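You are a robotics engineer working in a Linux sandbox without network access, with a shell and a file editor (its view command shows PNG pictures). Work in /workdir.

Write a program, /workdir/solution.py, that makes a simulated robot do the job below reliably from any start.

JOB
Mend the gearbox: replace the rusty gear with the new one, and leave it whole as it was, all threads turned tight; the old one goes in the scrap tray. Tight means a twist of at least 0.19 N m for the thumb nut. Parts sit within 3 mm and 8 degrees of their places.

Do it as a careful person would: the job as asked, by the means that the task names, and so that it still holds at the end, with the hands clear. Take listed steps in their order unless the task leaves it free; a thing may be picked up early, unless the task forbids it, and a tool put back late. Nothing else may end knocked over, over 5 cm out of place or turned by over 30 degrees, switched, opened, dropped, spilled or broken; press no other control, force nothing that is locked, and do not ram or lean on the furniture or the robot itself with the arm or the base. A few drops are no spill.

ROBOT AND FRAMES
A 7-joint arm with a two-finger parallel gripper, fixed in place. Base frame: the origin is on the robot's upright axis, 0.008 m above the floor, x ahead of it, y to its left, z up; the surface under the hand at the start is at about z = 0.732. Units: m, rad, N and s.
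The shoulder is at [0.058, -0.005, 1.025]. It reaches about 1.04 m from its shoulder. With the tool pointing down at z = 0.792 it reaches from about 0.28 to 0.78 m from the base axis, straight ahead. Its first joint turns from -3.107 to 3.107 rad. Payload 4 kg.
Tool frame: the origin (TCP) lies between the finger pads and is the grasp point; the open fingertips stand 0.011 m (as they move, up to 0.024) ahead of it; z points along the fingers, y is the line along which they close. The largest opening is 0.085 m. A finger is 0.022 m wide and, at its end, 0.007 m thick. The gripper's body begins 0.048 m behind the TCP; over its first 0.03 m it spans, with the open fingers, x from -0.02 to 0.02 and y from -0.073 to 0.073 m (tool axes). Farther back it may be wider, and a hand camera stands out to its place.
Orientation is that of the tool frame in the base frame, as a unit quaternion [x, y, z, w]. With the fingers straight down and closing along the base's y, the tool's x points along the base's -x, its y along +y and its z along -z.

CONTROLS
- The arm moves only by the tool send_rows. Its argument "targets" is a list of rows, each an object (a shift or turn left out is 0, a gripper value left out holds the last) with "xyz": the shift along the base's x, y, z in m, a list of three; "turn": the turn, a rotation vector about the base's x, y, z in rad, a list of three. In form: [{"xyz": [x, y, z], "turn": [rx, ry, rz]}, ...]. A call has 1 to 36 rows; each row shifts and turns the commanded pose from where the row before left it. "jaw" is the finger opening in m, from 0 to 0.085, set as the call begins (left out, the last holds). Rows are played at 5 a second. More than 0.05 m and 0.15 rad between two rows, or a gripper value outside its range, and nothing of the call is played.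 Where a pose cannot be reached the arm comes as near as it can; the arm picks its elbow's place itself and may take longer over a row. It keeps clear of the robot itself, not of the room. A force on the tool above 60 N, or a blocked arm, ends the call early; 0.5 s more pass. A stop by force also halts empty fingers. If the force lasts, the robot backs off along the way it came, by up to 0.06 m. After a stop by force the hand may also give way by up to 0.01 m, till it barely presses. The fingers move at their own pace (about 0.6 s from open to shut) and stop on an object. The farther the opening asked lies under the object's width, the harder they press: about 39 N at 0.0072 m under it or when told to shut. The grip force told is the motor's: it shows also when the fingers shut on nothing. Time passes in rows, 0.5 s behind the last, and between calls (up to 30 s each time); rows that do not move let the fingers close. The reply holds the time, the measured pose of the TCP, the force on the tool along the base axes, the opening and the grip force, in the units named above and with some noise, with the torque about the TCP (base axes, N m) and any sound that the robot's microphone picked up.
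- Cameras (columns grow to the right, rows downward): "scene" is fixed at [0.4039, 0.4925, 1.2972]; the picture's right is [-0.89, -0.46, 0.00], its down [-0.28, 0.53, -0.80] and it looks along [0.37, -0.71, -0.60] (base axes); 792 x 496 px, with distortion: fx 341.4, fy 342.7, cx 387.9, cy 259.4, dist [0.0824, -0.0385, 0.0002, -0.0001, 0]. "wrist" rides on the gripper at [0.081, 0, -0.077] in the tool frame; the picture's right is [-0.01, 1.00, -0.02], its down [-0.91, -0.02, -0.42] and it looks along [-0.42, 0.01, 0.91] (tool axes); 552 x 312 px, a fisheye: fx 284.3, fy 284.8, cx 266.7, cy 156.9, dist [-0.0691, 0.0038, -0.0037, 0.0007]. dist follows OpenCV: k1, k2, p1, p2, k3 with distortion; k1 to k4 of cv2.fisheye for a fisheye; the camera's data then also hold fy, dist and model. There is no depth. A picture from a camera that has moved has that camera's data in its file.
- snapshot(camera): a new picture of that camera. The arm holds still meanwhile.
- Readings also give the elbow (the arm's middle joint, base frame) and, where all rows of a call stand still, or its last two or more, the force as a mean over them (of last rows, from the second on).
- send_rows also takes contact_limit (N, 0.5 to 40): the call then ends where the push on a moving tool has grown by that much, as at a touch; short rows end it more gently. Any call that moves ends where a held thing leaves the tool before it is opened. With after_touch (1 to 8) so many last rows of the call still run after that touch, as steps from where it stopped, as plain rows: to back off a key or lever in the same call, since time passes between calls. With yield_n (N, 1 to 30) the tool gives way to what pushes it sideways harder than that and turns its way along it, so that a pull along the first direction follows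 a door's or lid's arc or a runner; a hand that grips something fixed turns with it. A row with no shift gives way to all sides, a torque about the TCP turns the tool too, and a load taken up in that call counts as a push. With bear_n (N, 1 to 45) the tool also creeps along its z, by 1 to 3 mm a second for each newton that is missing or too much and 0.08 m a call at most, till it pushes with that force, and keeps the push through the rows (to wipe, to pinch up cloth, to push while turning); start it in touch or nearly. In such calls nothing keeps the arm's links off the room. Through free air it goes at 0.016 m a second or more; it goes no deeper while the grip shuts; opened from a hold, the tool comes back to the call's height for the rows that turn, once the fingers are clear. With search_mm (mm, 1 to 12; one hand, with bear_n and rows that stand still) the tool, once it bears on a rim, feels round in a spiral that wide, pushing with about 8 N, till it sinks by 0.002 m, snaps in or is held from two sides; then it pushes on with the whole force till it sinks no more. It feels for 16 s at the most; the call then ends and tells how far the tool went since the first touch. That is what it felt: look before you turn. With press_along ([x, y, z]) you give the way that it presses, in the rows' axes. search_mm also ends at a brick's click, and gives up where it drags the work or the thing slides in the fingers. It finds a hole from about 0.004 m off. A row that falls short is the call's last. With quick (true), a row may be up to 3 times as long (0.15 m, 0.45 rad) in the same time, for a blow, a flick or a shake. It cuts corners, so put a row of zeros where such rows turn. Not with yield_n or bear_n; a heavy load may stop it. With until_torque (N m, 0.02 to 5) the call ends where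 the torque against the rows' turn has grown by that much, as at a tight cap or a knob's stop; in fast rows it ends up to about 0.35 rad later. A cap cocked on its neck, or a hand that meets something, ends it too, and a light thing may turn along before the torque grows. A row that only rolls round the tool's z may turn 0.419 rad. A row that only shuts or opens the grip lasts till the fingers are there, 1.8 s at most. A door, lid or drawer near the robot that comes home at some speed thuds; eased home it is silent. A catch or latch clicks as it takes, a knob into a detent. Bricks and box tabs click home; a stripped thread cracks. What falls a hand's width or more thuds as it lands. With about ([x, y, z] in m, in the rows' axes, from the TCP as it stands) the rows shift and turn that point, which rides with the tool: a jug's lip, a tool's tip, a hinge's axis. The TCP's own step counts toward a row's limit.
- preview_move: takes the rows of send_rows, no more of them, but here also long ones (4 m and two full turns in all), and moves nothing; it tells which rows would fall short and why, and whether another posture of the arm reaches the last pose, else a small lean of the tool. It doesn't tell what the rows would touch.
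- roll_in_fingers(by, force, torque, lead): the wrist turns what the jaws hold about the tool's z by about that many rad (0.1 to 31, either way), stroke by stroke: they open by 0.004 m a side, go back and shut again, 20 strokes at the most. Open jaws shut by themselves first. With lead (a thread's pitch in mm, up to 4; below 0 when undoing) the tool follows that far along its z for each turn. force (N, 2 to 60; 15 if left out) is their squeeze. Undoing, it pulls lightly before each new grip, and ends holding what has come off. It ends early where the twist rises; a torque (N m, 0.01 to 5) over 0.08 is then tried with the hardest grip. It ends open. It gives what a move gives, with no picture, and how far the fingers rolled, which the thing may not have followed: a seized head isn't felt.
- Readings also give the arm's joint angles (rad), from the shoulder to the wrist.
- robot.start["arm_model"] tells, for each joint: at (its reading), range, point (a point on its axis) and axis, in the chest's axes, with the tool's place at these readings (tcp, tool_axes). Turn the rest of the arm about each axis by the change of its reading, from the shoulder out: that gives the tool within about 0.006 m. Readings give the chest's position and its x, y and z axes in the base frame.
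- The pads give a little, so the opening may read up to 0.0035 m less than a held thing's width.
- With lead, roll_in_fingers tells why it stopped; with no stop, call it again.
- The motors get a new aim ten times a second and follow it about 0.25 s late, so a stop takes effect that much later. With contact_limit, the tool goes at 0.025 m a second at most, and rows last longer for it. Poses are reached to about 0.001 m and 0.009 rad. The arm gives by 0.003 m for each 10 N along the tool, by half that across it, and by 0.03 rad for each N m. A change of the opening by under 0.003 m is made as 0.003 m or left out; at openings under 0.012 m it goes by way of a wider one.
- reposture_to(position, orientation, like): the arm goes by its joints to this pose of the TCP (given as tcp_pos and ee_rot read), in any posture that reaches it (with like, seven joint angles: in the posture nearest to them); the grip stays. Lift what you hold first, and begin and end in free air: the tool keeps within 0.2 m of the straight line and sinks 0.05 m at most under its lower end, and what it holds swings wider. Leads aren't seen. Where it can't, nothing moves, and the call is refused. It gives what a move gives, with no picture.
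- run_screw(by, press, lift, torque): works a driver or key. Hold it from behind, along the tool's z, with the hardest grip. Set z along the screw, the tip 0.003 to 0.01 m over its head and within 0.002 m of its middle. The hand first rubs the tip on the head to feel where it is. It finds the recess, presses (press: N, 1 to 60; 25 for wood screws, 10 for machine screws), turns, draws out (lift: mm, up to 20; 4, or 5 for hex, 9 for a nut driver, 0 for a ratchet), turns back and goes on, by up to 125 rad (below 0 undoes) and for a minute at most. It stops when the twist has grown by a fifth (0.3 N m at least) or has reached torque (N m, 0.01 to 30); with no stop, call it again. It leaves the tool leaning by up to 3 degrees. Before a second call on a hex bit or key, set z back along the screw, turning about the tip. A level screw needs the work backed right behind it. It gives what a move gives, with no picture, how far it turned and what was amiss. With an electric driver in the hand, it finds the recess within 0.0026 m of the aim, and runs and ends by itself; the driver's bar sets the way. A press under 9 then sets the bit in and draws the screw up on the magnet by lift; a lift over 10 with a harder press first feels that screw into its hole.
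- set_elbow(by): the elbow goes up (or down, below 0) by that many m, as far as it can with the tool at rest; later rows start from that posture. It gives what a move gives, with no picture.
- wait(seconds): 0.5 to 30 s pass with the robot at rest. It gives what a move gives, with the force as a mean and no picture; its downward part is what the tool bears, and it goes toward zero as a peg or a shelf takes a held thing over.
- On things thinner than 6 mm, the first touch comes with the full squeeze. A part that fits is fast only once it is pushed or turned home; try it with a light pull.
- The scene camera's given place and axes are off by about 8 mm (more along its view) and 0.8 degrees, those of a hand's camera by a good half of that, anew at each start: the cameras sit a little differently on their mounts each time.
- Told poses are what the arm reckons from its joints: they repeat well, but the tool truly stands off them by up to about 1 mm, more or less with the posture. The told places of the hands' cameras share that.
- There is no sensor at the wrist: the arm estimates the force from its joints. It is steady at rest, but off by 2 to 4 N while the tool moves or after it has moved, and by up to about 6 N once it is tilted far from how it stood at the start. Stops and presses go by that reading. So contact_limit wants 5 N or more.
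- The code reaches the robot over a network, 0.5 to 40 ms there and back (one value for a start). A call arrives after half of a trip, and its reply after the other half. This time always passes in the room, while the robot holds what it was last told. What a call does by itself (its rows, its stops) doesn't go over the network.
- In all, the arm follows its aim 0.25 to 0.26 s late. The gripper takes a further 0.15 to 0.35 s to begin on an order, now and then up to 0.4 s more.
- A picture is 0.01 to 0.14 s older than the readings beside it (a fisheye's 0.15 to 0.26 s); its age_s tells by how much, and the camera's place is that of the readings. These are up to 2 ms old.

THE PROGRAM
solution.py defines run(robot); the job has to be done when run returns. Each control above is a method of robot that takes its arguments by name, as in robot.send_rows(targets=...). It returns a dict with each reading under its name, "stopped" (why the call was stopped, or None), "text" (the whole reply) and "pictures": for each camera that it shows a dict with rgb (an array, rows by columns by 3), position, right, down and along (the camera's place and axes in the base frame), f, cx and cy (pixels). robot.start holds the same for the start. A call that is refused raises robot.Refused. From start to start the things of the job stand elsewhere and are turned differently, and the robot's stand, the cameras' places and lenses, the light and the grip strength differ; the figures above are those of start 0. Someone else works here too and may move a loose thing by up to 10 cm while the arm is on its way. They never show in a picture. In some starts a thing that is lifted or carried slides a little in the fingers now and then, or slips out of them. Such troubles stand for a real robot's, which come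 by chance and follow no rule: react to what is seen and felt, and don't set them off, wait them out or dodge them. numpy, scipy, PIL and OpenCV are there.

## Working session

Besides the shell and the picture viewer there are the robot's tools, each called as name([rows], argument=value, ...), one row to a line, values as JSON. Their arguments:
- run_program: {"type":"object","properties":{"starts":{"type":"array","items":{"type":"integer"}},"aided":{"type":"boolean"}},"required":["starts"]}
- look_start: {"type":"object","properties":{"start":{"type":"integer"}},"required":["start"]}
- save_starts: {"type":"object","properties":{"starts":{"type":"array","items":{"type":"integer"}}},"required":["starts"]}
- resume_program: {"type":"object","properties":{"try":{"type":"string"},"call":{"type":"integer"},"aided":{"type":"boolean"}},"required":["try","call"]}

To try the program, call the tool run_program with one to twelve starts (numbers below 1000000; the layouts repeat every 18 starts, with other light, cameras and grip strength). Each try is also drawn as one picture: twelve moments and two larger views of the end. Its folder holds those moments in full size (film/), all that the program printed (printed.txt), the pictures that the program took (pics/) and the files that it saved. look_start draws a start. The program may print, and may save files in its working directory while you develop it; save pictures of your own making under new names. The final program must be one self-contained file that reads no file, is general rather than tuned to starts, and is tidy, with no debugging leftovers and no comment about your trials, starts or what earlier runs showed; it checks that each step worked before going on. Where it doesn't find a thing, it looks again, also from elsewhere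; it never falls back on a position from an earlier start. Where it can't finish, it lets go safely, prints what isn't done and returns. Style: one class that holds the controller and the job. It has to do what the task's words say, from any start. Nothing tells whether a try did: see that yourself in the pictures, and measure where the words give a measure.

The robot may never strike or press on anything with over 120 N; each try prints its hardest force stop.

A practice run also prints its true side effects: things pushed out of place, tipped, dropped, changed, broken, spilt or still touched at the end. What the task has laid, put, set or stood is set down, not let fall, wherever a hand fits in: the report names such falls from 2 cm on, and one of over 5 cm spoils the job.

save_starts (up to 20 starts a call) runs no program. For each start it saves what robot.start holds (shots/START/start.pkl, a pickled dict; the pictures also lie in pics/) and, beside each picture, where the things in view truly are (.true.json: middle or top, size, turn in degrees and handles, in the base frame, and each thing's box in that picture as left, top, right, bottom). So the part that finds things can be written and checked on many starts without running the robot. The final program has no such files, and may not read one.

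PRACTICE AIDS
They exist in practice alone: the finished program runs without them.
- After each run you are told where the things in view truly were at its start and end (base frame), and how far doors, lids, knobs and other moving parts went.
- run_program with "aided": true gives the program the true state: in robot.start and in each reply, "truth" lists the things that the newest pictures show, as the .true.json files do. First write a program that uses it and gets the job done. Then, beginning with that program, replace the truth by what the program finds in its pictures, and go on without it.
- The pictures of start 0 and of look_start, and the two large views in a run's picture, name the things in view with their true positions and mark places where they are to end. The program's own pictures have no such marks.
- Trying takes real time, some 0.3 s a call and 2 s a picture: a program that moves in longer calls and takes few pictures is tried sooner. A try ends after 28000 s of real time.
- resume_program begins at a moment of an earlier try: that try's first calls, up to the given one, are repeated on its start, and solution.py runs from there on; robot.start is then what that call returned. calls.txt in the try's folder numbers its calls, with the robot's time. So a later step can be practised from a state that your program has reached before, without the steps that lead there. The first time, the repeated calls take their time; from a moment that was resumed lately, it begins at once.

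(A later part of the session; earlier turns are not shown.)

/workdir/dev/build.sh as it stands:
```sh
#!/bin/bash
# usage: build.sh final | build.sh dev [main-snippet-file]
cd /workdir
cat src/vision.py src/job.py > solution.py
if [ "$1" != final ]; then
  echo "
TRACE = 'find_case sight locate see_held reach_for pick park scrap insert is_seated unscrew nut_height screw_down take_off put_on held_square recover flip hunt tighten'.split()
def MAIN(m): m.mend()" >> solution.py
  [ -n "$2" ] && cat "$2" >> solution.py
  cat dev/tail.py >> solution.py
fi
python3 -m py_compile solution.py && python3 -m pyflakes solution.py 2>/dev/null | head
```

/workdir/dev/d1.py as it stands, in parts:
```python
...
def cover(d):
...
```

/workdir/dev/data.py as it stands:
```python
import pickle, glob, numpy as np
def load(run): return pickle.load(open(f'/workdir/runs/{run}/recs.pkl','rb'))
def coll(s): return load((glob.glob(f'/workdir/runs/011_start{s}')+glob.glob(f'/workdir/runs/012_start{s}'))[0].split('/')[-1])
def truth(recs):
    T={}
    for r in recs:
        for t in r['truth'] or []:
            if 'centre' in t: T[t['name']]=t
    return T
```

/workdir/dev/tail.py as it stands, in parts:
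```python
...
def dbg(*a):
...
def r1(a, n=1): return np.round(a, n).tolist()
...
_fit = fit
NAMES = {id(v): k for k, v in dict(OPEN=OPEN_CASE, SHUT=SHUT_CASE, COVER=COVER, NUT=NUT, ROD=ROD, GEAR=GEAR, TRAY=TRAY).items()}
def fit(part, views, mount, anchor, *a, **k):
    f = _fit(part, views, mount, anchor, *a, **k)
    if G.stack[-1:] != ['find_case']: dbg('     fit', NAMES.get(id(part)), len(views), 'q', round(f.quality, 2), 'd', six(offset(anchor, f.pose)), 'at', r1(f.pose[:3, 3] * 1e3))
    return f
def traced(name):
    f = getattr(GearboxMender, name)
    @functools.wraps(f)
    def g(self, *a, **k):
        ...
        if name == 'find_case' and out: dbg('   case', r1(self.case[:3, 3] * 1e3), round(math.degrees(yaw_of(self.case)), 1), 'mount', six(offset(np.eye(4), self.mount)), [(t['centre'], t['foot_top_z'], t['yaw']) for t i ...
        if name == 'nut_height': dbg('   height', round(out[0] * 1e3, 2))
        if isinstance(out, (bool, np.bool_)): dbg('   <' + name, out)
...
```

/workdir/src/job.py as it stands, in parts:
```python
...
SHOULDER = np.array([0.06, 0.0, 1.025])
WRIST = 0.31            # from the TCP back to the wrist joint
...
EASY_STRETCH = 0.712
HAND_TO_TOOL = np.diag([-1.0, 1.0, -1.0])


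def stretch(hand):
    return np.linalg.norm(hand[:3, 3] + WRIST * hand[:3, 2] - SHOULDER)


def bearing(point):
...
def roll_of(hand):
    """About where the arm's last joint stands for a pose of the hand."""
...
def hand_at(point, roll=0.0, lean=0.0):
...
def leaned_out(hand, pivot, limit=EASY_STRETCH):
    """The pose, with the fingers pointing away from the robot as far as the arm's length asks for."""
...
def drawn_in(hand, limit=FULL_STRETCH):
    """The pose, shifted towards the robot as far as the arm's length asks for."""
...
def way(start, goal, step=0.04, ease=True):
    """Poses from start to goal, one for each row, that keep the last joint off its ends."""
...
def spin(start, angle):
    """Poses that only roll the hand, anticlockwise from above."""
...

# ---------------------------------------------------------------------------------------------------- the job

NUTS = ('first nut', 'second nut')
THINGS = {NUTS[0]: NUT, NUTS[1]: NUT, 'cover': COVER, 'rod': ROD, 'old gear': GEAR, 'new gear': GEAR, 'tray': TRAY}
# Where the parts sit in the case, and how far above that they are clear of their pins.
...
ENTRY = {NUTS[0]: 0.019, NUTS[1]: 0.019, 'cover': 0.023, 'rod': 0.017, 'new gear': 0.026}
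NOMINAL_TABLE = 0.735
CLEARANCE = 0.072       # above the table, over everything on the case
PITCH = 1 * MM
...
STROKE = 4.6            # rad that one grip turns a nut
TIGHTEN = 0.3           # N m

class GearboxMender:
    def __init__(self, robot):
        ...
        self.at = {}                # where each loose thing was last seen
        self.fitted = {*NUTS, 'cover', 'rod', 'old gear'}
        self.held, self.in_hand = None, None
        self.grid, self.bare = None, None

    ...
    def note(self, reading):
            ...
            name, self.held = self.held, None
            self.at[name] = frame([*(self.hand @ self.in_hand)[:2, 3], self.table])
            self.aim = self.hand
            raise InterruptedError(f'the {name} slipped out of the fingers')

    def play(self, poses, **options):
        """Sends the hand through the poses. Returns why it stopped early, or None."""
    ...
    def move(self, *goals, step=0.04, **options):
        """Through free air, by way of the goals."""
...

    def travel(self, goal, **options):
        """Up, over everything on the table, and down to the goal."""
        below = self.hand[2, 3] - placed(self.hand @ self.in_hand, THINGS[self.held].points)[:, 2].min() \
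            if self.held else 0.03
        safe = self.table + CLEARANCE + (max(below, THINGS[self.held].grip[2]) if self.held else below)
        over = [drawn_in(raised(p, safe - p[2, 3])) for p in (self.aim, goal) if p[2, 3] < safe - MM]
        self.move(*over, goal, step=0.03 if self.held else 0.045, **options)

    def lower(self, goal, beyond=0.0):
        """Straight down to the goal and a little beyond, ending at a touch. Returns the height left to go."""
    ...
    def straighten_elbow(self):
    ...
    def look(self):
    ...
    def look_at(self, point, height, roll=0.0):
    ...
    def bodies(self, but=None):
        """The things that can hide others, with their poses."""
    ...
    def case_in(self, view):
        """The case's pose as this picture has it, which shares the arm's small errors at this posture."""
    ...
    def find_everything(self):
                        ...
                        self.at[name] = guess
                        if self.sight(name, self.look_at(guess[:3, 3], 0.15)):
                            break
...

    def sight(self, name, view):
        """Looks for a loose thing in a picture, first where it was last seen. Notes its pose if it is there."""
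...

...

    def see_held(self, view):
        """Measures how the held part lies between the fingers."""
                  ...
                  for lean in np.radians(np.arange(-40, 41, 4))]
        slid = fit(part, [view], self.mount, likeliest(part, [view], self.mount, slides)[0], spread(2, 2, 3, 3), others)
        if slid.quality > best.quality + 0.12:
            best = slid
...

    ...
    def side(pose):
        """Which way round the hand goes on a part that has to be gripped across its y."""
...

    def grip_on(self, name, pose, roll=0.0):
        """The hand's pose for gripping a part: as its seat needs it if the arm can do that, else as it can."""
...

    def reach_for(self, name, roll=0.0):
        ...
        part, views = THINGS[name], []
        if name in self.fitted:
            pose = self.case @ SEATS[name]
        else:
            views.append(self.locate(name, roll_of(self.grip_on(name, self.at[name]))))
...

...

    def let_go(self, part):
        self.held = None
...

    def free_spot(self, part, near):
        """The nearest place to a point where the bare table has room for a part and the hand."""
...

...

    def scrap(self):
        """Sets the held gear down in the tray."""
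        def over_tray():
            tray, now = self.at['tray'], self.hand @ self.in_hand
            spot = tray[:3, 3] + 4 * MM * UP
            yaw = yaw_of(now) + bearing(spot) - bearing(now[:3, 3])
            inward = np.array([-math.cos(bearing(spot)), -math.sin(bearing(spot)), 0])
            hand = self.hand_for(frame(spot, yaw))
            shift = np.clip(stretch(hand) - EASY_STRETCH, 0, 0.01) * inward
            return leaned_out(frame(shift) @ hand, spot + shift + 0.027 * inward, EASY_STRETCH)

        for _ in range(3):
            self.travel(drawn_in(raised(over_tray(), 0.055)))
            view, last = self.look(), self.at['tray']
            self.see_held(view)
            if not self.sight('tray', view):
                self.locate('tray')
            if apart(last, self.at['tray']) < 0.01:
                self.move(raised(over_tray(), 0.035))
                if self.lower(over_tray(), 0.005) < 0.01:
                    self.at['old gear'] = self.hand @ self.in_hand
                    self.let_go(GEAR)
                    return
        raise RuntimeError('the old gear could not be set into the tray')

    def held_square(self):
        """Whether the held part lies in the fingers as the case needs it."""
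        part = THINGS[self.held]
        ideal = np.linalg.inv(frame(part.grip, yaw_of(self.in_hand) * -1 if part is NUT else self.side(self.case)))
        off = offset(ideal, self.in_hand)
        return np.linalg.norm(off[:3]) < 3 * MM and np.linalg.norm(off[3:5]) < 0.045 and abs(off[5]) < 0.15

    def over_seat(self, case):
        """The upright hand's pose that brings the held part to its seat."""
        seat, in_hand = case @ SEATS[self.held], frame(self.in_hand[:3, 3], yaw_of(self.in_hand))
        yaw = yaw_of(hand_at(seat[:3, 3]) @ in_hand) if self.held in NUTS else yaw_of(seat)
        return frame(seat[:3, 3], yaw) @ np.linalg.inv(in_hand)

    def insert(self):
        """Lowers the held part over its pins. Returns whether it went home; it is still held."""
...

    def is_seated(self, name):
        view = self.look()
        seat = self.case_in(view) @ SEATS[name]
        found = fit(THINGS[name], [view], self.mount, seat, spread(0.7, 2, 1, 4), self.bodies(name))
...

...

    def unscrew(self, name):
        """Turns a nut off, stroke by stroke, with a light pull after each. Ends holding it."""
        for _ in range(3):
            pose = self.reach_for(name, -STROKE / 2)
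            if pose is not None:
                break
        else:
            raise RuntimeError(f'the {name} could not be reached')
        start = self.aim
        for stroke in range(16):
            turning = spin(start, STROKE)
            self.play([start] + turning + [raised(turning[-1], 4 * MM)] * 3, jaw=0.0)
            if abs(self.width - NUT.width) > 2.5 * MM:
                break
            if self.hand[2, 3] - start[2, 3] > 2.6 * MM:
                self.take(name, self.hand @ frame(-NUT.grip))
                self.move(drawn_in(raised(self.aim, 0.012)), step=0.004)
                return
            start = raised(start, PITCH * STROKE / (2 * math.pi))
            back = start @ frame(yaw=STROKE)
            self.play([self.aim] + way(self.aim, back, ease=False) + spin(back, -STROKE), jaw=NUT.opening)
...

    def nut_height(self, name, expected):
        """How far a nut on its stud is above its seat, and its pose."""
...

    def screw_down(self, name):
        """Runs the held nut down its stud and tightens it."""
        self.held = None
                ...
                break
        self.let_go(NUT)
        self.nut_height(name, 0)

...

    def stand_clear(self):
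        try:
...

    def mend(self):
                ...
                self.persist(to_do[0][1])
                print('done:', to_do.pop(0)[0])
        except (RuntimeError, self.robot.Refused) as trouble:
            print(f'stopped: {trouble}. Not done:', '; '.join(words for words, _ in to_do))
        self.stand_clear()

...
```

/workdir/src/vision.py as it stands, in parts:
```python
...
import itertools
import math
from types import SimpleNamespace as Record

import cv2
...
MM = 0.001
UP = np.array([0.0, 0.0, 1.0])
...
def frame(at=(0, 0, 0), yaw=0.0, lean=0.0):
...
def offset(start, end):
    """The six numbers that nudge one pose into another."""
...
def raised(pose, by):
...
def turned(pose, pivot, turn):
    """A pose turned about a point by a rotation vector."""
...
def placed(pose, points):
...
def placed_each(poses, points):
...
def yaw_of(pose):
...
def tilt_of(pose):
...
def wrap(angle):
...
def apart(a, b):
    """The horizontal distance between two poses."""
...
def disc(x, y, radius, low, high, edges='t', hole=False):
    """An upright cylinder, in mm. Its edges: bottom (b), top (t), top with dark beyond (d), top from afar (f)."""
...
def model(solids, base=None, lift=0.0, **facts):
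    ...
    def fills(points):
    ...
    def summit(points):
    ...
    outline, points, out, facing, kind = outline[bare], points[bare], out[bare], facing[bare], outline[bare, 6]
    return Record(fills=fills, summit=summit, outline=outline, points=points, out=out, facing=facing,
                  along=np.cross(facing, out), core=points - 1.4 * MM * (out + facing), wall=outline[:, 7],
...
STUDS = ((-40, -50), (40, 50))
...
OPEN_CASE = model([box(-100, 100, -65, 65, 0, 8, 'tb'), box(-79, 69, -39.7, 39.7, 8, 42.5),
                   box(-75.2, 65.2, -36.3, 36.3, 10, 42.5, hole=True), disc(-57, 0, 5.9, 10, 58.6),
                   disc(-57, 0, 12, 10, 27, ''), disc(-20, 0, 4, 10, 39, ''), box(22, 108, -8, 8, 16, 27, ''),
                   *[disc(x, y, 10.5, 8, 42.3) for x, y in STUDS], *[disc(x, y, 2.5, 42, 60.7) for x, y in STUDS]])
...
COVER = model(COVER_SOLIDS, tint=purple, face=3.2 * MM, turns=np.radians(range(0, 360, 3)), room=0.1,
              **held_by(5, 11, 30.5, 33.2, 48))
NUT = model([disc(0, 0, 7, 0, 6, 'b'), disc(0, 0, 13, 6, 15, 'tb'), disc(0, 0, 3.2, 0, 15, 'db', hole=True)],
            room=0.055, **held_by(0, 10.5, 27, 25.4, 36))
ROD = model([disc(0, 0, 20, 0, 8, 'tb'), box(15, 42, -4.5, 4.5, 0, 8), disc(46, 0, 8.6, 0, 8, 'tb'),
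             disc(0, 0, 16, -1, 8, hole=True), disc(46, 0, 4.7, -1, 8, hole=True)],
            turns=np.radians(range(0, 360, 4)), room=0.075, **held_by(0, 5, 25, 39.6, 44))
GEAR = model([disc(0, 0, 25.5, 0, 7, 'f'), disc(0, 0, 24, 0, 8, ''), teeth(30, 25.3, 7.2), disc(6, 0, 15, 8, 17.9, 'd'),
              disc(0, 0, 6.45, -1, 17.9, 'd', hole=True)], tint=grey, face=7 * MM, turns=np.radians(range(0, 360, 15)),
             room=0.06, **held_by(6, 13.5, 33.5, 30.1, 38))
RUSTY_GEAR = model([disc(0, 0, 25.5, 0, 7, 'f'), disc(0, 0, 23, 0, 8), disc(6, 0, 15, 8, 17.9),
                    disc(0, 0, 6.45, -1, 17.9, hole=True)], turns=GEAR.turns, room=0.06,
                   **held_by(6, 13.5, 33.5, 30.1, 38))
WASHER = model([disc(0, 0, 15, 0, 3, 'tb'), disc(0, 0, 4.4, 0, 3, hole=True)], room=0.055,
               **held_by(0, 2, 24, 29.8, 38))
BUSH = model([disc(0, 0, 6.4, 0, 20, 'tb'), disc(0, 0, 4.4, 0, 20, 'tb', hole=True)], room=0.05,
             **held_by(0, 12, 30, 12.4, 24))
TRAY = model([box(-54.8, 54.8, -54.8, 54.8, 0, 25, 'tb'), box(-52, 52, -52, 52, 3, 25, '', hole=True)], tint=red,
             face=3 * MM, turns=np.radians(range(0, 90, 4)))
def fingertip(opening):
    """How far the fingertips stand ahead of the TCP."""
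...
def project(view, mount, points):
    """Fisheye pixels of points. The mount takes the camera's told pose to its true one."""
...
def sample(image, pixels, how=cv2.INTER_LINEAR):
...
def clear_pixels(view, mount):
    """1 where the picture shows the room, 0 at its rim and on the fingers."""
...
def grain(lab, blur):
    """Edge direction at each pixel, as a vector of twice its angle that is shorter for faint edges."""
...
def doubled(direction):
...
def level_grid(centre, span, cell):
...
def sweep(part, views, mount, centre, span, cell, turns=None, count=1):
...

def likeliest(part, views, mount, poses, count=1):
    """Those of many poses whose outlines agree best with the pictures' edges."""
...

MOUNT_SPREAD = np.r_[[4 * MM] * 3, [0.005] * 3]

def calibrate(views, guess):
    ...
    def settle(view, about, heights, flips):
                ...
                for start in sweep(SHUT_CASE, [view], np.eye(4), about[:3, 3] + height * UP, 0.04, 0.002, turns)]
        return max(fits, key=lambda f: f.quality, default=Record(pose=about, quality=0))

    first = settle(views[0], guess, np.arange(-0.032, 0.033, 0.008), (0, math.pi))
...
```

View /workdir/pics/a.png

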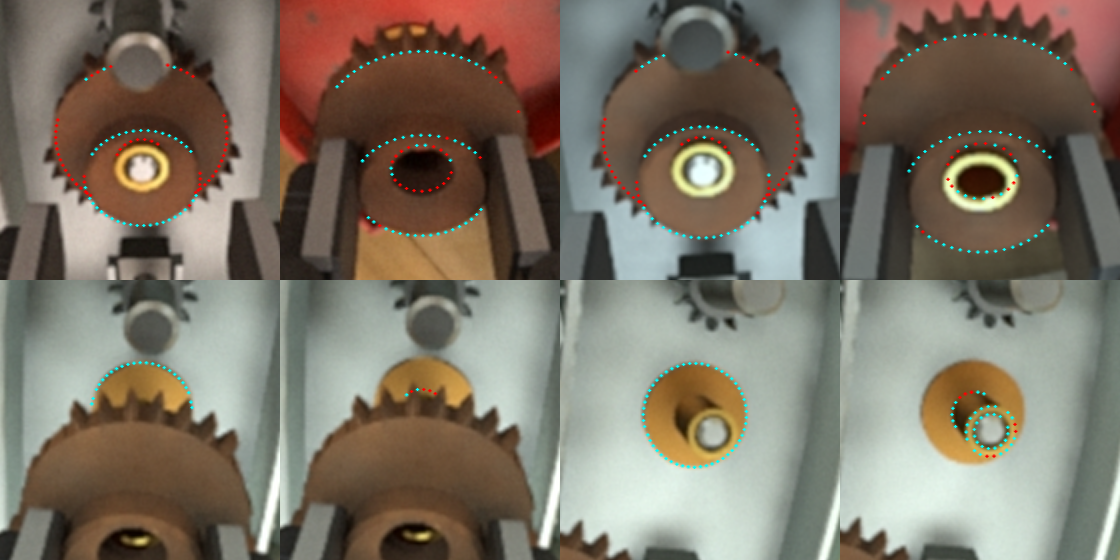

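```bash
cd /workdir && python3 - <<'E'
p='src/vision.py'; s=open(p).read()
def sub(a,b):
    global s
    assert s.count(a)==1,(s.count(a),a)
    s=s.replace(a,b)
sub("disc(0, 0, 23, 0, 8), disc(6, 0, 15, 8, 17.9),","disc(0, 0, 24, 0, 8), disc(6, 0, 15, 8, 17.9),")
a=s.index('def likeliest'); b=s.index('MOUNT_SPREAD =')
s=s[:a]+'''def agreement(part, views, mount, poses, blur):
    """For each of many poses, how well the part's outline agrees with the pictures' edges."""
    some = np.flatnonzero(~part.line)[::max(1, round(len(part.points) / 50))]
    points, along, scores = part.points[some], part.along[some], np.zeros(len(poses))
    for view in views:
        field = grain(view.lab, blur) * clear_pixels(view, mount)[..., None]
        for first in range(0, len(poses), 2000):
            batch = poses[first:first + 2000]
            rays = (view.eye[:3, 3] - batch[:, None, :3, 3]) @ batch[:, :3, :3] - points
            shown = ((rays * part.out[some]).sum(-1) > 0) | (rays[..., 2] * part.facing[some, 2] > 0)
            pixels, ahead = (project(view, mount, placed_each(batch, p)) for p in (points, points + 0.1 * MM * along))
            scores[first:first + 2000] -= ((sample(field, pixels) * doubled(ahead - pixels)).sum(-1) * shown).sum(1)
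    return scores


def spread(level, height, tilt, yaw):
    """How well a pose is known beforehand, from mm and degrees."""
    return np.r_[np.array([level, level, height]) * MM, np.radians([tilt, tilt, yaw])]


def best_of(fits):
    return max(fits, key=lambda f: f.quality, default=Record(pose=np.eye(4), quality=0))


def resting(part, views, mount, guess, others, height):
    """The pose of a loose part near a guess whose height is known to so many mm: upright, unless it clearly leans."""
    if tilt_of(guess) > 0.35:
        return fit(part, views, mount, guess, spread(1.5, 1.5, 3, 3), others)
    upright = frame(guess[:3, 3], yaw_of(guess))
    flat = best_of(fit(part, views, mount, upright @ frame(yaw=turn), spread(3, height, 0.05, 10), others)
                   for turn in (0, -0.2, 0.2)[:len(part.turns)])
    if not 0.2 < flat.quality < 0.9:
        return flat
    top = placed(flat.pose, part.points[:, 2].max() * UP)
    leans = [turned(flat.pose, top, 0.17 * np.array([math.cos(a), math.sin(a), 0])) for a in np.arange(6) * math.pi / 3]
    leaning = best_of(fit(part, views, mount, pose, spread(3, 4, 5, 10), others) for pose in [guess, *leans])
    return leaning if leaning.quality > flat.quality + 0.08 and tilt_of(leaning.pose) > 0.06 else flat


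def relief(bodies, centre):
    """A function that tells the height of the table, or of the bodies on it, under points near a centre."""
    cell = 1.5 * MM
    grid = level_grid(centre, 0.3, cell)
    heights = np.max([grid[..., 2]] + [pose[2, 3] + body.summit(placed(np.linalg.inv(pose), grid))
                                       for body, pose in bodies], axis=0)

    def ground(points):
        cells = ((points - grid[0, 0]) / cell).round().astype(int).clip(0, len(grid) - 1)
        return heights[cells[..., 1], cells[..., 0]]
    return ground


def has_room(part, pose, others, table):
    """Whether a part could be at a pose without sinking into the table or other bodies."""
    core = placed(pose, part.core)
    sunk = [core[:, 2] < table - MM] + [body.fills(placed(np.linalg.inv(where), core)) for body, where in others]
    return np.any(sunk, axis=0).mean() < 0.15


def tumbled(part, views, mount, guess, ground):
    """Likely poses of a part that fell about a guess and may lie any way up, by a random search that narrows."""
    random, middle = np.random.default_rng(0), frame(part.pinch)
    poses, core = (guess @ middle)[None], part.core[::3] - part.pinch
    for count, shift, turn, blur, keep in ((150000, 0.1, 2.0, 2.5, 400), (60000, 0.006, 1.0, 1.8, 100),
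                                           (30000, 0.003, 0.4, 1.2, 30), (15000, 0.0015, 0.15, 1.0, 12)):
        poses = poses[np.arange(count) % len(poses)]
        steps = random.normal(size=(2, count, 3)) * random.uniform(0.05, 1, (2, count, 1))
        poses[:, :3, 3] += shift * steps[0] * [1, 1, min(1, 0.02 / shift)]
        poses[:, :3, :3] = Rotation.from_rotvec(turn * steps[1]).as_matrix() @ poses[:, :3, :3]
        points = placed_each(poses, core)
        sunk = (ground(points) - points[..., 2]).max(1) + MM
        poses[:, 2, 3] += np.where((random.random(count) < 0.6) | (sunk > 0) & (shift > 0.01), sunk, 0)
        poses = poses[np.argsort(-agreement(part, views, mount, poses, blur))[:count // 5]]
        kinds = np.c_[poses[:, :2, 3] / 0.012, poses[:, :3, 2] / 0.7].round()
        poses = poses[np.sort(np.unique(kinds, axis=0, return_index=True)[1])[:keep]]
    return poses @ np.linalg.inv(middle)


'''+s[b:]
sub("        return max(fits, key=lambda f: f.quality, default=Record(pose=about, quality=0))\n","        return best_of(fits)\n")
open(p,'w').write(s)

p='src/job.py'; s=open(p).read()
sub('''def stretch(hand):
    return np.linalg.norm(hand[:3, 3] + WRIST * hand[:3, 2] - SHOULDER)
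''','''def stretch(hand):
    return np.linalg.norm(hand[..., :3, 3] + WRIST * hand[..., :3, 2] - SHOULDER, axis=-1)
''')
sub('''HAND_TO_TOOL =''','''LEAN_BACK = 1.05        # how far the hand may lean with its camera going up
LEAN_OVER = 0.42        # and with its camera going down
HAND_TO_TOOL =''')
sub('''

# ---------------------------------------------------------------------------------------------------- the job
''','''

def underside(part):
    """Points on the fingers, the gripper's body and the camera, in the hand's frame, as it closes on a part."""
    shut, wide, tip = part.width / 2 / MM + 1.5, part.opening / 2 / MM, -fingertip(part.width) / MM
    rows = [(np.linspace(-11, 11, 5), shut, tip), (np.linspace(-11, 11, 5), wide + 7, tip + 1),
            ((-12, 0, 12), wide + 12, tip + 20), ((-19, 0, 19), wide + 32, tip + 45),
            ((-38, 38), 60, 65), ((-100, -70, 40), 20, 58), ((-50, 50), 30, 130)]
    return np.array([(x, side * y, z) for xs, y, z in rows for x in xs for side in (-1, 1)]) * MM


def plan_grip(part, pose, ground, yaw):
    """The best pose of the hand on a loose part: clear of the ground, in reach, and square to it at the yaw."""
    angles = np.array(list(itertools.product(np.radians(range(-180, 180, 6)), np.radians(range(-180, 180, 3)))))
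    hands = np.tile(frame(placed(pose, part.pinch)), (len(angles), 1, 1))
    hands[:, :3, :3] = pose[:3, :3] @ Rotation.from_euler('ZY', angles + [yaw, 0]).as_matrix()
    usable = (hands[:, 2, 2] > 0.72) & (hands[:, 2, 0] < math.sin(LEAN_OVER)) & (abs(hands[:, 2, 1]) < 0.35)
    hands, (twist, slant) = hands[usable], angles[usable].T
    rolls = abs(np.array([roll_of(hand) for hand in hands]))
    awkward = (0.05 * abs(twist) + 0.5 * abs(slant) + np.arccos(hands[:, 2, 2].clip(-1, 1)) + 2 * abs(hands[:, 2, 1])
               + 2 * abs(slant - slant.clip(-LEAN_OVER, LEAN_BACK)) + 20 * np.maximum(rolls - 2.8, 0))
    points, options = underside(part), []
    for aside, back in itertools.product((0, -3, 3, -6, 6), (0, 1, 2, 3.5, 5, 7)):
        tcp = np.array([aside, 0, back]) * MM + part.grip - part.pinch
        bite = (fingertip(part.width) - tcp[2]) / MM
        tried = hands @ frame(tcp)
        there = placed_each(tried, points)
        local = placed(np.linalg.inv(pose), there)
        sunk = np.maximum(ground(there) + 0.5 * MM - there[..., 2], part.summit(local) - local[..., 2]).max(1) / MM
        cost = (awkward + 0.01 * abs(aside) + 0.03 * back + 0.25 * max(2 - bite, 0) + 0.5 * np.maximum(sunk, 0)
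                + 0.3 * np.maximum(stretch(tried) - EASY_STRETCH, 0) / MM)
        options.append((cost.min(), tried[cost.argmin()]))
    return min(options, key=lambda option: option[0])[1]


def jiggle(start, rise):
    """Poses that sway about a millimetre to all sides while they rise."""
    return [frame([*(1.1 * MM * math.sin(k * math.pi / 3) * np.array([math.cos(k / 6), math.sin(k / 6)])), rise * k / 18])
            @ start for k in range(1, 19)]


# ---------------------------------------------------------------------------------------------------- the job
''')
a=s.index("THINGS = {"); b=s.index("NOMINAL_TABLE =")
s=s[:a]+'''THINGS = {NUTS[0]: NUT, NUTS[1]: NUT, 'cover': COVER, 'rod': ROD, 'old gear': RUSTY_GEAR, 'new gear': GEAR,
          'bush': BUSH, 'washer': WASHER, 'tray': TRAY}
# Where the parts sit in the case, and how far above that they are clear of their pins.
SEATS = {name: frame(np.array(at) * MM) for name, at in {
    NUTS[0]: (*STUDS[0], 45.8), NUTS[1]: (*STUDS[1], 45.8), 'cover': (0, 0, 42.5), 'rod': (-14, 0, 27),
    'old gear': (-20, 0, 19), 'new gear': (-20, 0, 19), 'bush': (-20, 0, 19), 'washer': (-20, 0, 16)}.items()}
ENTRY = {NUTS[0]: 0.019, NUTS[1]: 0.019, 'cover': 0.023, 'rod': 0.017, 'new gear': 0.026, 'bush': 0.025,
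         'washer': 0.028}
ROUND = (*NUTS, 'bush', 'washer')
'''+s[b:]
sub("TIGHTEN = 0.3  ","TIGHTEN = 0.35 ")
sub("""        self.fitted = {*NUTS, 'cover', 'rod', 'old gear'}
""","""        self.astray = set()         # loose parts that may lie any way up
        self.fitted = set(SEATS) - {'new gear'}
""")
sub("""            self.at[name] = frame([*(self.hand @ self.in_hand)[:2, 3], self.table])
""","""            self.at[name] = frame([*(self.hand @ self.in_hand)[:2, 3], self.table], yaw_of(self.hand @ self.in_hand))
            self.astray.add(name)
""")
a=s.index("        below = self.hand[2, 3]"); b=s.index("        over = [drawn_in(raised(p")
s=s[:a]+'''        safe = self.table + CLEARANCE + (max(self.hangs(self.aim), self.hangs(goal)) if self.held else 0.03)
'''+s[b:]
sub('''    def travel(self, goal''','''    def hangs(self, hand):
        """How far the held part reaches below the TCP with the hand at a pose."""
        return hand[2, 3] - placed(hand @ self.in_hand, THINGS[self.held].hull)[:, 2].min()

    def travel(self, goal''')
sub("if self.sight(name, self.look_at(guess[:3, 3], 0.15)):","if self.sight(name, self.look_at(guess[:3, 3], 0.15), 0.65):")
a=s.index("    def sight(self"); b=s.index("    def see_held")
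s=s[:a]+'''    def ground(self, name):
        return relief(self.bodies(name), np.array([*self.at[name][:2, 3], self.table]))

    def sight(self, name, view, enough=0.75):
        """Looks for a loose thing in a picture, first where it was last seen. Notes its pose if it is there."""
        part, last, others = THINGS[name], self.at[name], self.bodies(name)

        def near(guesses):
            fits = (resting(part, [view], self.mount, guess, others, 4 if part is GEAR else 0.7) for guess in guesses)
            return best_of(f for f in fits if has_room(part, f.pose, others, self.table - 2 * MM))

        best = near([last])
        if best.quality < 0.8:
            cell = 0.002 if part in (TRAY, COVER) else 0.001
            best = best_of([best, near(sweep(part, [view], self.mount, last[:3, 3], 0.13, cell, count=4))])
        if best.quality > enough:
            self.at[name] = best.pose
        return best.quality > enough

    def hunt(self, name, view):
        """Looks from all sides for a part that may lie any way up, and on anything. Returns the best fit."""
        part, last, others = THINGS[name], self.at[name], self.bodies(name)
        over = drawn_in(frame([*last[:2, 3], self.table + 0.16]), EASY_STRETCH)[:3, 3]
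        views = [view]
        for roll in (-2.0, 2.0):
            self.travel(hand_at(over, roll))
            views.append(self.look())
        guesses = [last, self.case @ SEATS[name], *tumbled(part, views, self.mount, last, self.ground(name))]
        fits = (fit(part, views, self.mount, guess, spread(3, 3, 6, 6), others) for guess in guesses)
        best = best_of(f for f in fits if has_room(part, f.pose, others, self.table))
        if best.quality and tilt_of(best.pose) < 0.1:
            best = resting(part, views, self.mount, best.pose, others, 1)
        return Record(pose=best.pose, quality=best.quality, views=views)

    def locate(self, name, roll=0.0):
        """Looks for a loose thing from above, and further round if it has gone. Returns pictures of it."""
        last, best = self.at[name], Record(quality=0)
        for x, y in ((0, 0), (-0.14, 0), (0, 0.16), (0.1, 0), (0, -0.16), (-0.15, -0.25), (-0.15, 0.25)):
            self.at[name] = frame((x, y, 0)) @ last
            view = self.look_at(self.at[name][:3, 3], 0.15, 0.0 if x or y or name in self.astray else roll)
            if name not in self.astray and self.sight(name, view, 0.65 if name == 'tray' else 0.75):
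                return [view]
            if name != 'tray':
                best = best_of([best, self.hunt(name, view)])
            if best.quality > 0.4 and apart(best.pose, best.views[-1].hand) > 0.05:
                self.at[name] = best.pose
                best = self.hunt(name, self.look_at(best.pose[:3, 3], 0.15))
            if best.quality > 0.65:
                break
        self.at[name] = best.pose if best.quality > 0.5 else last
        if best.quality <= 0.5:
            raise RuntimeError(f'the {name} is not to be seen')
        self.astray.discard(name)
        return best.views

'''+s[b:]
sub('''        slid = fit(part, [view], self.mount, likeliest(part, [view], self.mount, slides)[0], spread(2, 2, 3, 3), others)
''','''        likeliest = slides[agreement(part, [view], self.mount, np.array(slides), 1.2).argmax()]
        slid = fit(part, [view], self.mount, likeliest, spread(2, 2, 3, 3), others)
''')
a=s.index("    def grip_on"); b=s.index("    def let_go")
s=s[:a]+'''    def grip_on(self, name):
        """The hand's pose for gripping a part: as its seat needs it if the arm can do that, else as it can."""
        pose = self.case @ SEATS[name] if name in self.fitted else self.at[name]
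        yaw = yaw_of(hand_at(pose[:3, 3])) - yaw_of(pose) if name in ROUND else self.side(self.case)
        if name in self.fitted:
            return pose @ frame(THINGS[name].grip, yaw - (STROKE / 2 if name in NUTS else 0))
        return plan_grip(THINGS[name], pose, self.ground(name), yaw)

    def reach_for(self, name, views):
        """Brings the open fingers round a part. Returns its pose, or None if that failed."""
        part, grip = THINGS[name], self.grip_on(name)
        self.travel(drawn_in(raised(grip, 0.028)), jaw=part.opening)
        self.straighten_elbow()
        view, others = self.look(), self.bodies(name)
        if name in self.fitted:
            pose = self.case @ SEATS[name]
            found = fit(part, [view], self.mount, self.case_in(view) @ SEATS[name],
                        spread(0.3, 3 if part is NUT else 0.1, 0.05, 0.3), others)
        else:
            pose = self.at[name]
            found = resting(part, views + [view], self.mount, pose, others, 3 if part is GEAR else 0.7)
            found = fit(part, [view], self.mount, found.pose, spread(1.5, 0.1, 0.1, 3), others)
        if found.quality < 0.45:
            return None
        grip = found.pose @ np.linalg.inv(pose) @ grip
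        self.move(drawn_in(raised(grip, 0.02)))
        if self.lower(grip, 3 * MM if part in (GEAR, WASHER) else 0.0) > 3 * MM:
            self.move(drawn_in(raised(grip, 0.028)))
            return None
        return found.pose

    def take(self, name, pose):
        """Notes that the shut fingers hold a part that stood at the pose."""
        self.held, self.in_hand = name, np.linalg.inv(self.hand) @ pose
        self.in_hand[1, 3] -= placed(self.in_hand, THINGS[name].pinch)[1]
        self.fitted.discard(name)
        self.at.pop(name, None)

    def pick(self, name):
        """Grips a part and lifts it clear. Returns whether it is held."""
        part, views = THINGS[name], []
        if name not in self.fitted:
            views = self.locate(name, 0.0 if name in (*ROUND, *self.astray) else roll_of(self.grip_on(name)))
            if name in NUTS and apart(self.at[name], self.case @ SEATS[name]) < 2.5 * MM:
                self.fitted.add(name)
        pose = self.reach_for(name, views)
        if pose is not None:
            self.play([self.aim], jaw=0.0)
            if abs(self.width - part.width) > 2.5 * MM:
                self.let_go(part)
            elif name in NUTS and name in self.fitted:
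                self.unscrew(name)
            else:
                self.take(name, pose)
                if name == 'old gear' and apart(pose, self.case @ SEATS[name]) < 3 * MM:
                    self.shed_bush((self.case @ SEATS[name])[2, 3] - pose[2, 3])
                else:
                    self.move(drawn_in(raised(self.aim, 0.026)), step=0.004)
        if not self.held and name not in self.fitted:
            self.astray.add(name)
        return self.held == name

    def bush_clings(self):
        """Whether the bush's brass shows in the held gear's bore."""
        view, ring = self.look(), disc(0, 0, 1, 0, 0).rim

        def colours(points):
            top = np.c_[points, np.full(len(points), RUSTY_GEAR.points[:, 2].max())]
            return sample(view.lab, project(view, self.mount, placed(view.hand @ self.in_hand, top))[None])[0]

        bore = colours(np.vstack([radius * ring for radius in (2, 3, 3.7, 4.4, 5, 5.6)]))
        hub = np.median(colours(4 * ring + [14 * MM, 0]), axis=0)
        return ((bore[:, 0] > hub[0]) & (bore[:, 2] > hub[2] + 6)).mean() > 0.04

    def shed_bush(self, seat):
        """Lifts the held gear off its shaft, shaking loose the bush and the washer that cling to it."""
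        high, middle = raised(self.aim, seat + 0.015), raised(self.aim, seat + 0.011)
        bore = (self.hand @ self.in_hand)[:3, 3]
        for _ in range(8):
            self.move(high, step=0.004)
            if not self.bush_clings():
                break
            self.play([middle] + [raised(middle, bob) for bob in (0.007, -0.007) * 5] + [middle], quick=True)
            self.play([turned(middle, bore, 0.2 * math.sin(k * math.pi / 6) * UP) for k in range(13)] + jiggle(middle, 0))
        self.play(jiggle(high, 0.008))
        self.move(drawn_in(raised(self.aim, 0.005)), step=0.004)

'''+s[b:]
a=s.index("    def free_spot"); b=s.index("    def scrap")
s=s[:a]+'''    def free_spot(self, room, nearest):
        """The place closest to the case, yet so far from the robot, where the bare table has so much room."""
        free = self.bare.astype(np.uint8)
        cell = self.grid[0, 1, 0] - self.grid[0, 0, 0]
        for body, pose in self.bodies(self.held):
            cells = (placed(pose, body.points) - self.grid[0, 0])[:, :2] / cell
            cv2.fillConvexPoly(free, cv2.convexHull(cells.round().astype(np.int32)), 0)
        lack = np.maximum(room - cv2.distanceTransform(free, cv2.DIST_L2, 5) * cell, 0)
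        out = np.linalg.norm((self.grid - SHOULDER)[..., :2], axis=-1)
        farthest = np.clip(np.linalg.norm((self.case[:3, 3] - SHOULDER)[:2]), nearest + 0.08, 0.64)
        cost = np.linalg.norm(self.grid - self.case[:3, 3], axis=-1) + 20 * lack + 5 * abs(out - out.clip(nearest, farthest))
        return self.grid[np.unravel_index(cost.argmin(), cost.shape)]

    def slant(self):
        """How far the hand has to lean back to bring the held part upright."""
        return wrap(math.atan2(-self.in_hand[0, 2], self.in_hand[2, 2]) - 1) + 1

    def hand_for(self, spot, roll):
        """The hand's pose that sets the held part on a spot, as nearly upright as the hand may lean."""
        part, hand = THINGS[self.held], hand_at(spot, roll, np.clip(self.slant(), -LEAN_OVER, LEAN_BACK))
        fingers = hand[2, 3] - placed(hand, underside(part))[:, 2].min()
        return frame([*(spot - (hand @ self.in_hand)[:3, 3])[:2], max(self.hangs(hand), fingers)]) @ hand

    def park(self):
        """Sets the held part down on the table, turned so that it can be gripped again."""
        name, part = self.held, THINGS[self.held]
        for _ in range(5):
            steep = self.slant() > 0.5
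            spot = self.free_spot(max(part.room, 0.09), 0.47) if steep else self.free_spot(part.room, 0.33)
            roll = roll_of(self.hand)
            if steep:
                roll = math.copysign(0.7, bearing(spot) - bearing(self.case[:3, 3]))
            elif name not in ROUND:
                regrip = wrap(roll + yaw_of(self.in_hand) + self.side(self.case))
                roll = np.clip(roll + np.clip(regrip, -2.4, 2.4) - regrip, -2.8, 2.8)
            self.travel(raised(self.hand_for(spot, roll), 0.022))
            self.see_held(self.look())
            goal = self.hand_for(spot, roll)
            self.move(raised(goal, 0.014))
            if self.lower(goal, 0.006) < 0.008 and self.reading['stopped']:
                self.at[name] = self.hand @ self.in_hand
                if tilt_of(self.at[name]) > 0.35:
                    self.astray.add(name)
                else:
                    self.at[name] = frame(spot, yaw_of(self.at[name]))
                self.let_go(part)
                return
            self.bare &= np.linalg.norm(self.grid - spot, axis=-1) > 0.03
        raise RuntimeError(f'there is no free place for the {name}')

'''+s[b:]
a=s.index("    def scrap"); b=s.index("    def insert")
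s=s[:a]+'''    def scrap(self):
        """Sets the held gear down in the tray."""
        roll = roll_of(self.hand)

        def in_tray():
            spot = self.at['tray'][:3, 3] + 4 * MM * UP
            inward = np.array([-math.cos(bearing(spot)), -math.sin(bearing(spot)), 0])
            hand = self.hand_for(spot, roll)
            shift = np.clip(stretch(hand) - EASY_STRETCH, 0, 0.01) * inward
            return leaned_out(frame(shift) @ hand, spot + shift + 0.027 * inward)

        for _ in range(4):
            self.travel(drawn_in(raised(in_tray(), 0.055)))
            view, last = self.look(), self.at['tray']
            self.see_held(view)
            if not self.sight('tray', view, 0.65):
                self.locate('tray')
            if apart(last, self.at['tray']) < 0.01:
                self.move(raised(in_tray(), 0.035))
                if self.lower(in_tray(), 0.005) < 0.01:
                    self.at['old gear'] = self.hand @ self.in_hand
                    self.let_go(RUSTY_GEAR)
                    return
        raise RuntimeError('the old gear could not be set into the tray')

    def held_square(self):
        """Whether the held part lies in the fingers as the case needs it."""
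        yaw = -yaw_of(self.in_hand) if self.held in ROUND else self.side(self.case)
        off = offset(np.linalg.inv(frame(THINGS[self.held].grip, yaw)), self.in_hand)
        return np.linalg.norm(off[:3]) < 3 * MM and np.linalg.norm(off[3:5]) < 0.045 and abs(off[5]) < 0.15

    def over_seat(self, case):
        """The upright hand's pose that brings the held part to its seat."""
        seat, in_hand = case @ SEATS[self.held], frame(self.in_hand[:3, 3], yaw_of(self.in_hand))
        yaw = yaw_of(hand_at(seat[:3, 3]) @ in_hand) if self.held in ROUND else yaw_of(seat)
        return frame(seat[:3, 3], yaw) @ np.linalg.inv(in_hand)

'''+s[b:]
a=s.index("    def unscrew"); b=s.index("    def nut_height")
s=s[:a]+'''    def unscrew(self, name):
        """Turns the gripped nut off, stroke by stroke, with a light pull after each. Ends holding it."""
        start = self.aim
        for _ in range(16):
            turning = spin(start, STROKE)
            self.play([start] + turning + [raised(turning[-1], 4 * MM)] * 3, jaw=0.0)
            if abs(self.width - NUT.width) > 2.5 * MM:
                self.let_go(NUT)
                self.lose(name)
                return
            if self.hand[2, 3] - start[2, 3] > 2.6 * MM:
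                self.take(name, self.hand @ frame(-NUT.grip))
                self.move(drawn_in(raised(self.aim, 0.012)), step=0.004)
                return
            start = raised(start, PITCH * STROKE / (2 * math.pi))
            back = start @ frame(yaw=STROKE)
            self.play([self.aim] + way(self.aim, back, ease=False) + spin(back, -STROKE), jaw=NUT.opening)
        raise RuntimeError(f'the {name} does not come off')

'''+s[b:]
sub('''    def is_seated(self, name):
        view = self.look()
''','''    def lose(self, name):
        """Notes that a part is not on its seat, but somewhere about."""
        self.fitted.discard(name)
        self.astray.add(name)
        self.at[name] = self.case @ SEATS[name]

    def is_seated(self, name, view):
''')
sub('''        """Runs the held nut down its stud and tightens it."""''','''        """Runs the held nut down its stud and tightens it. Returns whether it is tight on the cover."""''')
a=s.index("        self.let_go(NUT)\n        self.nut_height(name, 0)"); b=s.index("    def stand_clear")
s=s[:a]+'''        stop = self.reading['stopped'] or ''
        slipped_at = re.search(r'about ([\\d.]+) N m', stop)
        tight = 'torque asked for' in stop or bool(slipped_at) and float(slipped_at[1]) > 0.25
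        self.let_go(NUT)
        return tight and self.nut_height(name, 0)[0] < 1.5 * MM

    # ------------------------------------------------------------------------------------------ the steps

    def persist(self, step):
        """Repeats a step until it says that it is done; a part that slips out is fetched again."""
        for _ in range(10):
            try:
                if step():
                    return
            except InterruptedError as trouble:
                print(trouble)
                self.move(drawn_in(raised(self.aim, 0.03)), step=0.015)
        raise RuntimeError('a step failed too often')

    def take_off(self, name):
        if not self.pick(name):
            return False
        self.park()
        return name not in self.astray and self.sight(name, self.look(), 0.5)

    def discard_old_gear(self):
        if self.pick('old gear'):
            self.scrap()
        if 'old gear' in self.fitted:
            return False
        return abs(offset(self.at['tray'], self.at['old gear'])[:3]).max() < 0.03

    def check_shaft(self):
        """Sees that the washer and the bush have stayed on the shaft; what has not is put on again later."""
        missing, shaft = self.fitted & {'washer', 'bush'}, (self.case @ SEATS['bush'])[:3, 3]
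        for roll in (0.0, -1.5, 1.5):
            if missing:
                self.travel(drawn_in(raised(hand_at(shaft, roll), 0.085)), jaw=0.085)
                view = self.look()
                missing = {name for name in missing if not self.is_seated(name, view)}
        for name in missing:
            self.lose(name)
        return 'washer' in self.fitted or 'bush' not in self.fitted or self.take_off('bush')

    def put_on(self, name):
        if name in self.fitted:
            return True
        if not self.pick(name):
            self.lose(name) if name in self.fitted else None
            return False
        if not (self.held_square() and self.insert()):
            self.park()
            return False
        if name in NUTS:
            done = self.screw_down(name)
        else:
            self.fitted.add(name)
            self.let_go(THINGS[name])
            done = self.is_seated(name, self.look())
        if not done:
            self.lose(name)
        return done

    def steps(self):
        yield 'find the gearbox, the new gear and the tray', lambda: self.find_everything() or True
        for name in (*NUTS, 'cover', 'rod'):
            yield f'take the {name} off', lambda name=name: self.take_off(name)
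        yield 'put the rusty gear in the scrap tray', self.discard_old_gear
        yield 'check the washer and the bush', self.check_shaft
        for name in ('washer', 'bush', 'new gear', 'rod', 'cover', *NUTS):
            yield f'have the {name} on', lambda name=name: self.put_on(name)

'''+s[b:]
sub("            self.lose(name) if name in self.fitted else None\n","            if name in self.fitted:\n                self.lose(name)\n")
sub("                print('done:', to_do.pop(0)[0])\n","                to_do.pop(0)\n            print('The gearbox is mended.')\n")
open(p,'w').write(s)
p='src/vision.py'; s=open(p).read()
sub("import math\n","import math\nimport re\n")
sub("    return Record(fills=fills, summit=summit, outline=outline,","    hull = np.array([(*point, height) for s in solids if not s.hole for point in s.rim for height in (s.low, s.high)])\n    return Record(fills=fills, summit=summit, hull=hull, outline=outline,")
open(p,'w').write(s)
E
sed -i "s/^TRACE = .*/TRACE = 'find_case sight locate see_held reach_for pick park scrap insert is_seated unscrew nut_height screw_down take_off put_on held_square hunt bush_clings shed_bush check_shaft discard_old_gear'.split()/" dev/build.sh
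python3 - <<'E'
p='/workdir/dev/tail.py'; s=open(p).read()
s=s.replace("GEAR=GEAR, TRAY=TRAY)","GEAR=GEAR, TRAY=TRAY, RUSTY=RUSTY_GEAR, WASHER=WASHER, BUSH=BUSH)")
s=s.replace("if G.stack[-1:] != ['find_case']:","if G.stack[-1:] not in (['find_case'], ['hunt']):")
s=s.replace("        if name == 'nut_height'","""        if name == 'hunt': dbg('   HUNT', a[0], round(out.quality, 2), r1(placed(out.pose, THINGS[a[0]].hull.mean(0)) * 1e3), 'tilt', round(math.degrees(tilt_of(out.pose))), TRUE(a[0]))
        if name == 'bush_clings': dbg('   ', TRUE('bush'))
        if name == 'nut_height'""")
s=s.replace("def traced(name):","""def TRUE(name):
    key = {'old gear': 'rusty', 'new gear': 'new'}.get(name, name.split()[-1])
    return [(t['centre'], t['tilt']) for t in G.truth if key in t['name']]
def traced(name):""")
open(p,'w').write(s)
E
dev/build.sh dev; python3 - <<'E'
import sys; sys.path.insert(0,'/workdir/dev'); sys.path.insert(0,'/workdir')
from vt import *
import solution as S
R=load('016_start0'); print(list(truth(R)))
r=R[13]; v=view(r); m=r['mount']; case=r['case']; o=[(OPEN_CASE,case),(COVER,raised(case,.0425))]
t=time.time(); g=relief(o,case[:3,3]); print(time.time()-t)
t=time.time(); P=tumbled(NUT,[v],m,r['at']['first nut'],g); print(time.time()-t)
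for p in P[:6]:
    f=fit(NUT,[v],m,p,spread(3,3,6,6),o); print(f.pose[:3,3].round(3),round(math.degrees(tilt_of(f.pose))),round(f.quality,2),has_room(NUT,f.pose,o,case[2,3]))
T=case[2,3]
for part,nm in ((NUT,'nut'),(GEAR,'gear'),(ROD,'rod'),(COVER,'cover'),(WASHER,'w'),(BUSH,'b')):
  for x,tilt in ((.4,0),(.78,0))+(((.4,.7),(.4,1.57),(.4,3.14),(.62,3.14)) if nm=='nut' else ()):
    p=frame((x,-.15,T),1.0,tilt); p=raised(p,T-placed(p,part.hull)[:,2].min()); t=time.time()
    h=S.plan_grip(part,p,relief(o,np.array([x,-.15,T])),0.0); ih=np.linalg.inv(h)@p
    print(nm,x,tilt,'roll %.2f tilt %.2f slant %.2f'%(S.roll_of(h),tilt_of(h),math.atan2(-ih[0,2],ih[2,2])),(placed(ih,part.pinch)*1e3).round(1),round(time.time()-t,1))
E
```

```text
['gear case', 'gear', 'drive pinion', 'drive slider', 'slider wiper', 'gear case cover', 'thumb nut', 'scrap tray', 'green work t-shirt', 'small laundry basket', 'gearbox leaflet', 'gear board', 'grey work shorts', 'connecting rod', 'rusty gear', 'gear bush', 'thrust washer']
0.026600360870361328
2.4618234634399414
[0.508 0.302 0.737] 40 0.72 True
[0.506 0.305 0.735] 40 0.7 True
[0.51  0.302 0.737] 40 0.52 True
[0.511 0.301 0.738] 41 0.69 True
[0.5   0.345 0.741] 140 0.32 False
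[0.5   0.347 0.739] 141 0.25 False
nut 0.4 0 roll -1.73 tilt 0.00 slant -0.00 [ -0.    0.  -16.5] 0.1
nut 0.78 0 roll -2.46 tilt 0.10 slant -0.10 [ -0.    0.  -16.5] 0.1
nut 0.4 0.7 roll -1.76 tilt 0.28 slant -0.42 [  0.    0.  -16.5] 0.1
nut 0.4 1.57 roll 1.37 tilt 0.42 slant 1.15 [  0.   -0.  -16.5] 0.1
nut 0.4 3.14 roll -1.73 tilt 0.26 slant 2.88 [ -6.   -0.  -21.5] 0.1
nut 0.62 3.14 roll -1.88 tilt 0.26 slant 2.88 [ -6.    0.  -21.5] 0.1
gear 0.4 0 roll -1.74 tilt 0.00 slant -0.00 [ -0.  -0. -20.] 0.2
gear 0.78 0 roll -2.57 tilt 0.10 slant -0.10 [  0.  -0. -20.] 0.2
rod 0.4 0 roll -1.73 tilt 0.00 slant -0.00 [ -0.   0. -20.] 0.2
rod 0.78 0 roll -2.46 tilt 0.10 slant -0.10 [ -0.   0. -20.] 0.2
cover 0.4 0 roll -1.74 tilt 0.00 slant -0.00 [ -0.   -0.  -19.5] 0.2
cover 0.78 0 roll -2.57 tilt 0.10 slant -0.10 [  0.    0.  -19.5] 0.2
w 0.4 0 roll -1.73 tilt 0.00 slant -0.00 [ -0.   0. -23.] 0.1
w 0.78 0 roll -2.67 tilt 0.10 slant -0.10 [ -6.  -0. -23.] 0.1
b 0.4 0 roll -1.73 tilt 0.00 slant -0.00 [ -0.   0. -18.] 0.1
b 0.78 0 roll -2.46 tilt 0.10 slant -0.10 [ -0.  -0. -18.] 0.1
```

```bash
cd /workdir && cat > dev/ed.py <<'E'
class Ed:
    def __init__(s,p): s.p='/workdir/'+p; s.s=open(s.p).read()
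    def __enter__(s): return s
    def __exit__(s,t,*a):
        if t is None: open(s.p,'w').write(s.s)
    def sub(s,a,b):
        assert s.s.count(a)==1,(s.s.count(a),a); s.s=s.s.replace(a,b)
    def cut(s,a,b,new):
        i=s.s.index(a); j=s.s.index(b,i); s.s=s.s[:i]+new+s.s[j:]
E
cd dev && python3 - <<'E'
from ed import Ed
with Ed('src/job.py') as e:
    e.sub('''    def free_spot(self, room, nearest):
        """The place closest to the case, yet so far from the robot, where the bare table has so much room."""''','''    def free_spot(self, room, inward):
        """The bare place nearest the case that has so much room, in reach with the wrist so far inward of it."""''')
    e.sub('''        farthest = np.clip(np.linalg.norm((self.case[:3, 3] - SHOULDER)[:2]), nearest + 0.08, 0.64)
''','''        nearest = 0.33 + 0.7 * max(inward, 0)
        farthest = np.clip(np.linalg.norm((self.case[:3, 3] - SHOULDER)[:2]), nearest + 0.08, 0.64 + min(inward, 0))
''')
    e.cut("            steep = self.slant() > 0.5","            self.travel(raised(self.hand_for(spot, roll), 0.022))",'''            lean, roll = self.righting_lean(), roll_of(self.hand)
            if lean > 0.5:
                spot = self.free_spot(max(part.room, 0.09), WRIST * math.sin(lean) * math.cos(0.7))
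                roll = math.copysign(0.7, bearing(spot) - bearing(self.case[:3, 3]))
            else:
                regrip = 0.0 if name in ROUND else wrap(roll + yaw_of(self.in_hand) + self.side(self.case))
                roll = np.clip(roll + np.clip(regrip, -2.4, 2.4) - regrip, -2.8, 2.8)
                spot = self.free_spot(part.room, WRIST * math.sin(lean) * math.cos(roll))
''')
    e.cut("    def slant(self)","    def hand_for",'''    def righting_lean(self):
        """The lean of the hand that brings the held part as nearly upright as may be."""
        slant = wrap(math.atan2(-self.in_hand[0, 2], self.in_hand[2, 2]) - 1) + 1
        return float(np.clip(slant, -LEAN_OVER, LEAN_BACK))

''')
    e.sub("hand_at(spot, roll, np.clip(self.slant(), -LEAN_OVER, LEAN_BACK))","hand_at(spot, roll, self.righting_lean())")
    e.sub('sets the held part on a spot, as nearly upright as the hand may lean.','sets the held part on a spot.')
    e.sub("+ 20 * np.maximum(rolls - 2.8, 0))","+ 20 * np.maximum(rolls - 2.8, 0)\n               + 0.5 * np.maximum(hands[:, 2, 0], 0))")
with Ed('dev/tail.py') as e:
    e.sub("for t in G.truth if key in t['name']]","for t in G.truth if key in t['name'] or key == 'new' and t['name'] == 'gear']")
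from vt import *
R=load('016_start0')
for i in (12,13,14): print([(t['centre'],t['tilt']) for t in R[i]['truth'] if t['name']=='thumb nut'])
E
cd .. && dev/build.sh dev
```

```text
[([0.512, 0.084, 0.786], 0), ([0.605, -0.003, 0.786], 0)]
[([0.375, -0.068, 0.743], 40), ([0.605, -0.003, 0.786], 0)]
[([0.375, -0.068, 0.743], 40), ([0.605, -0.003, 0.786], 0)]
```

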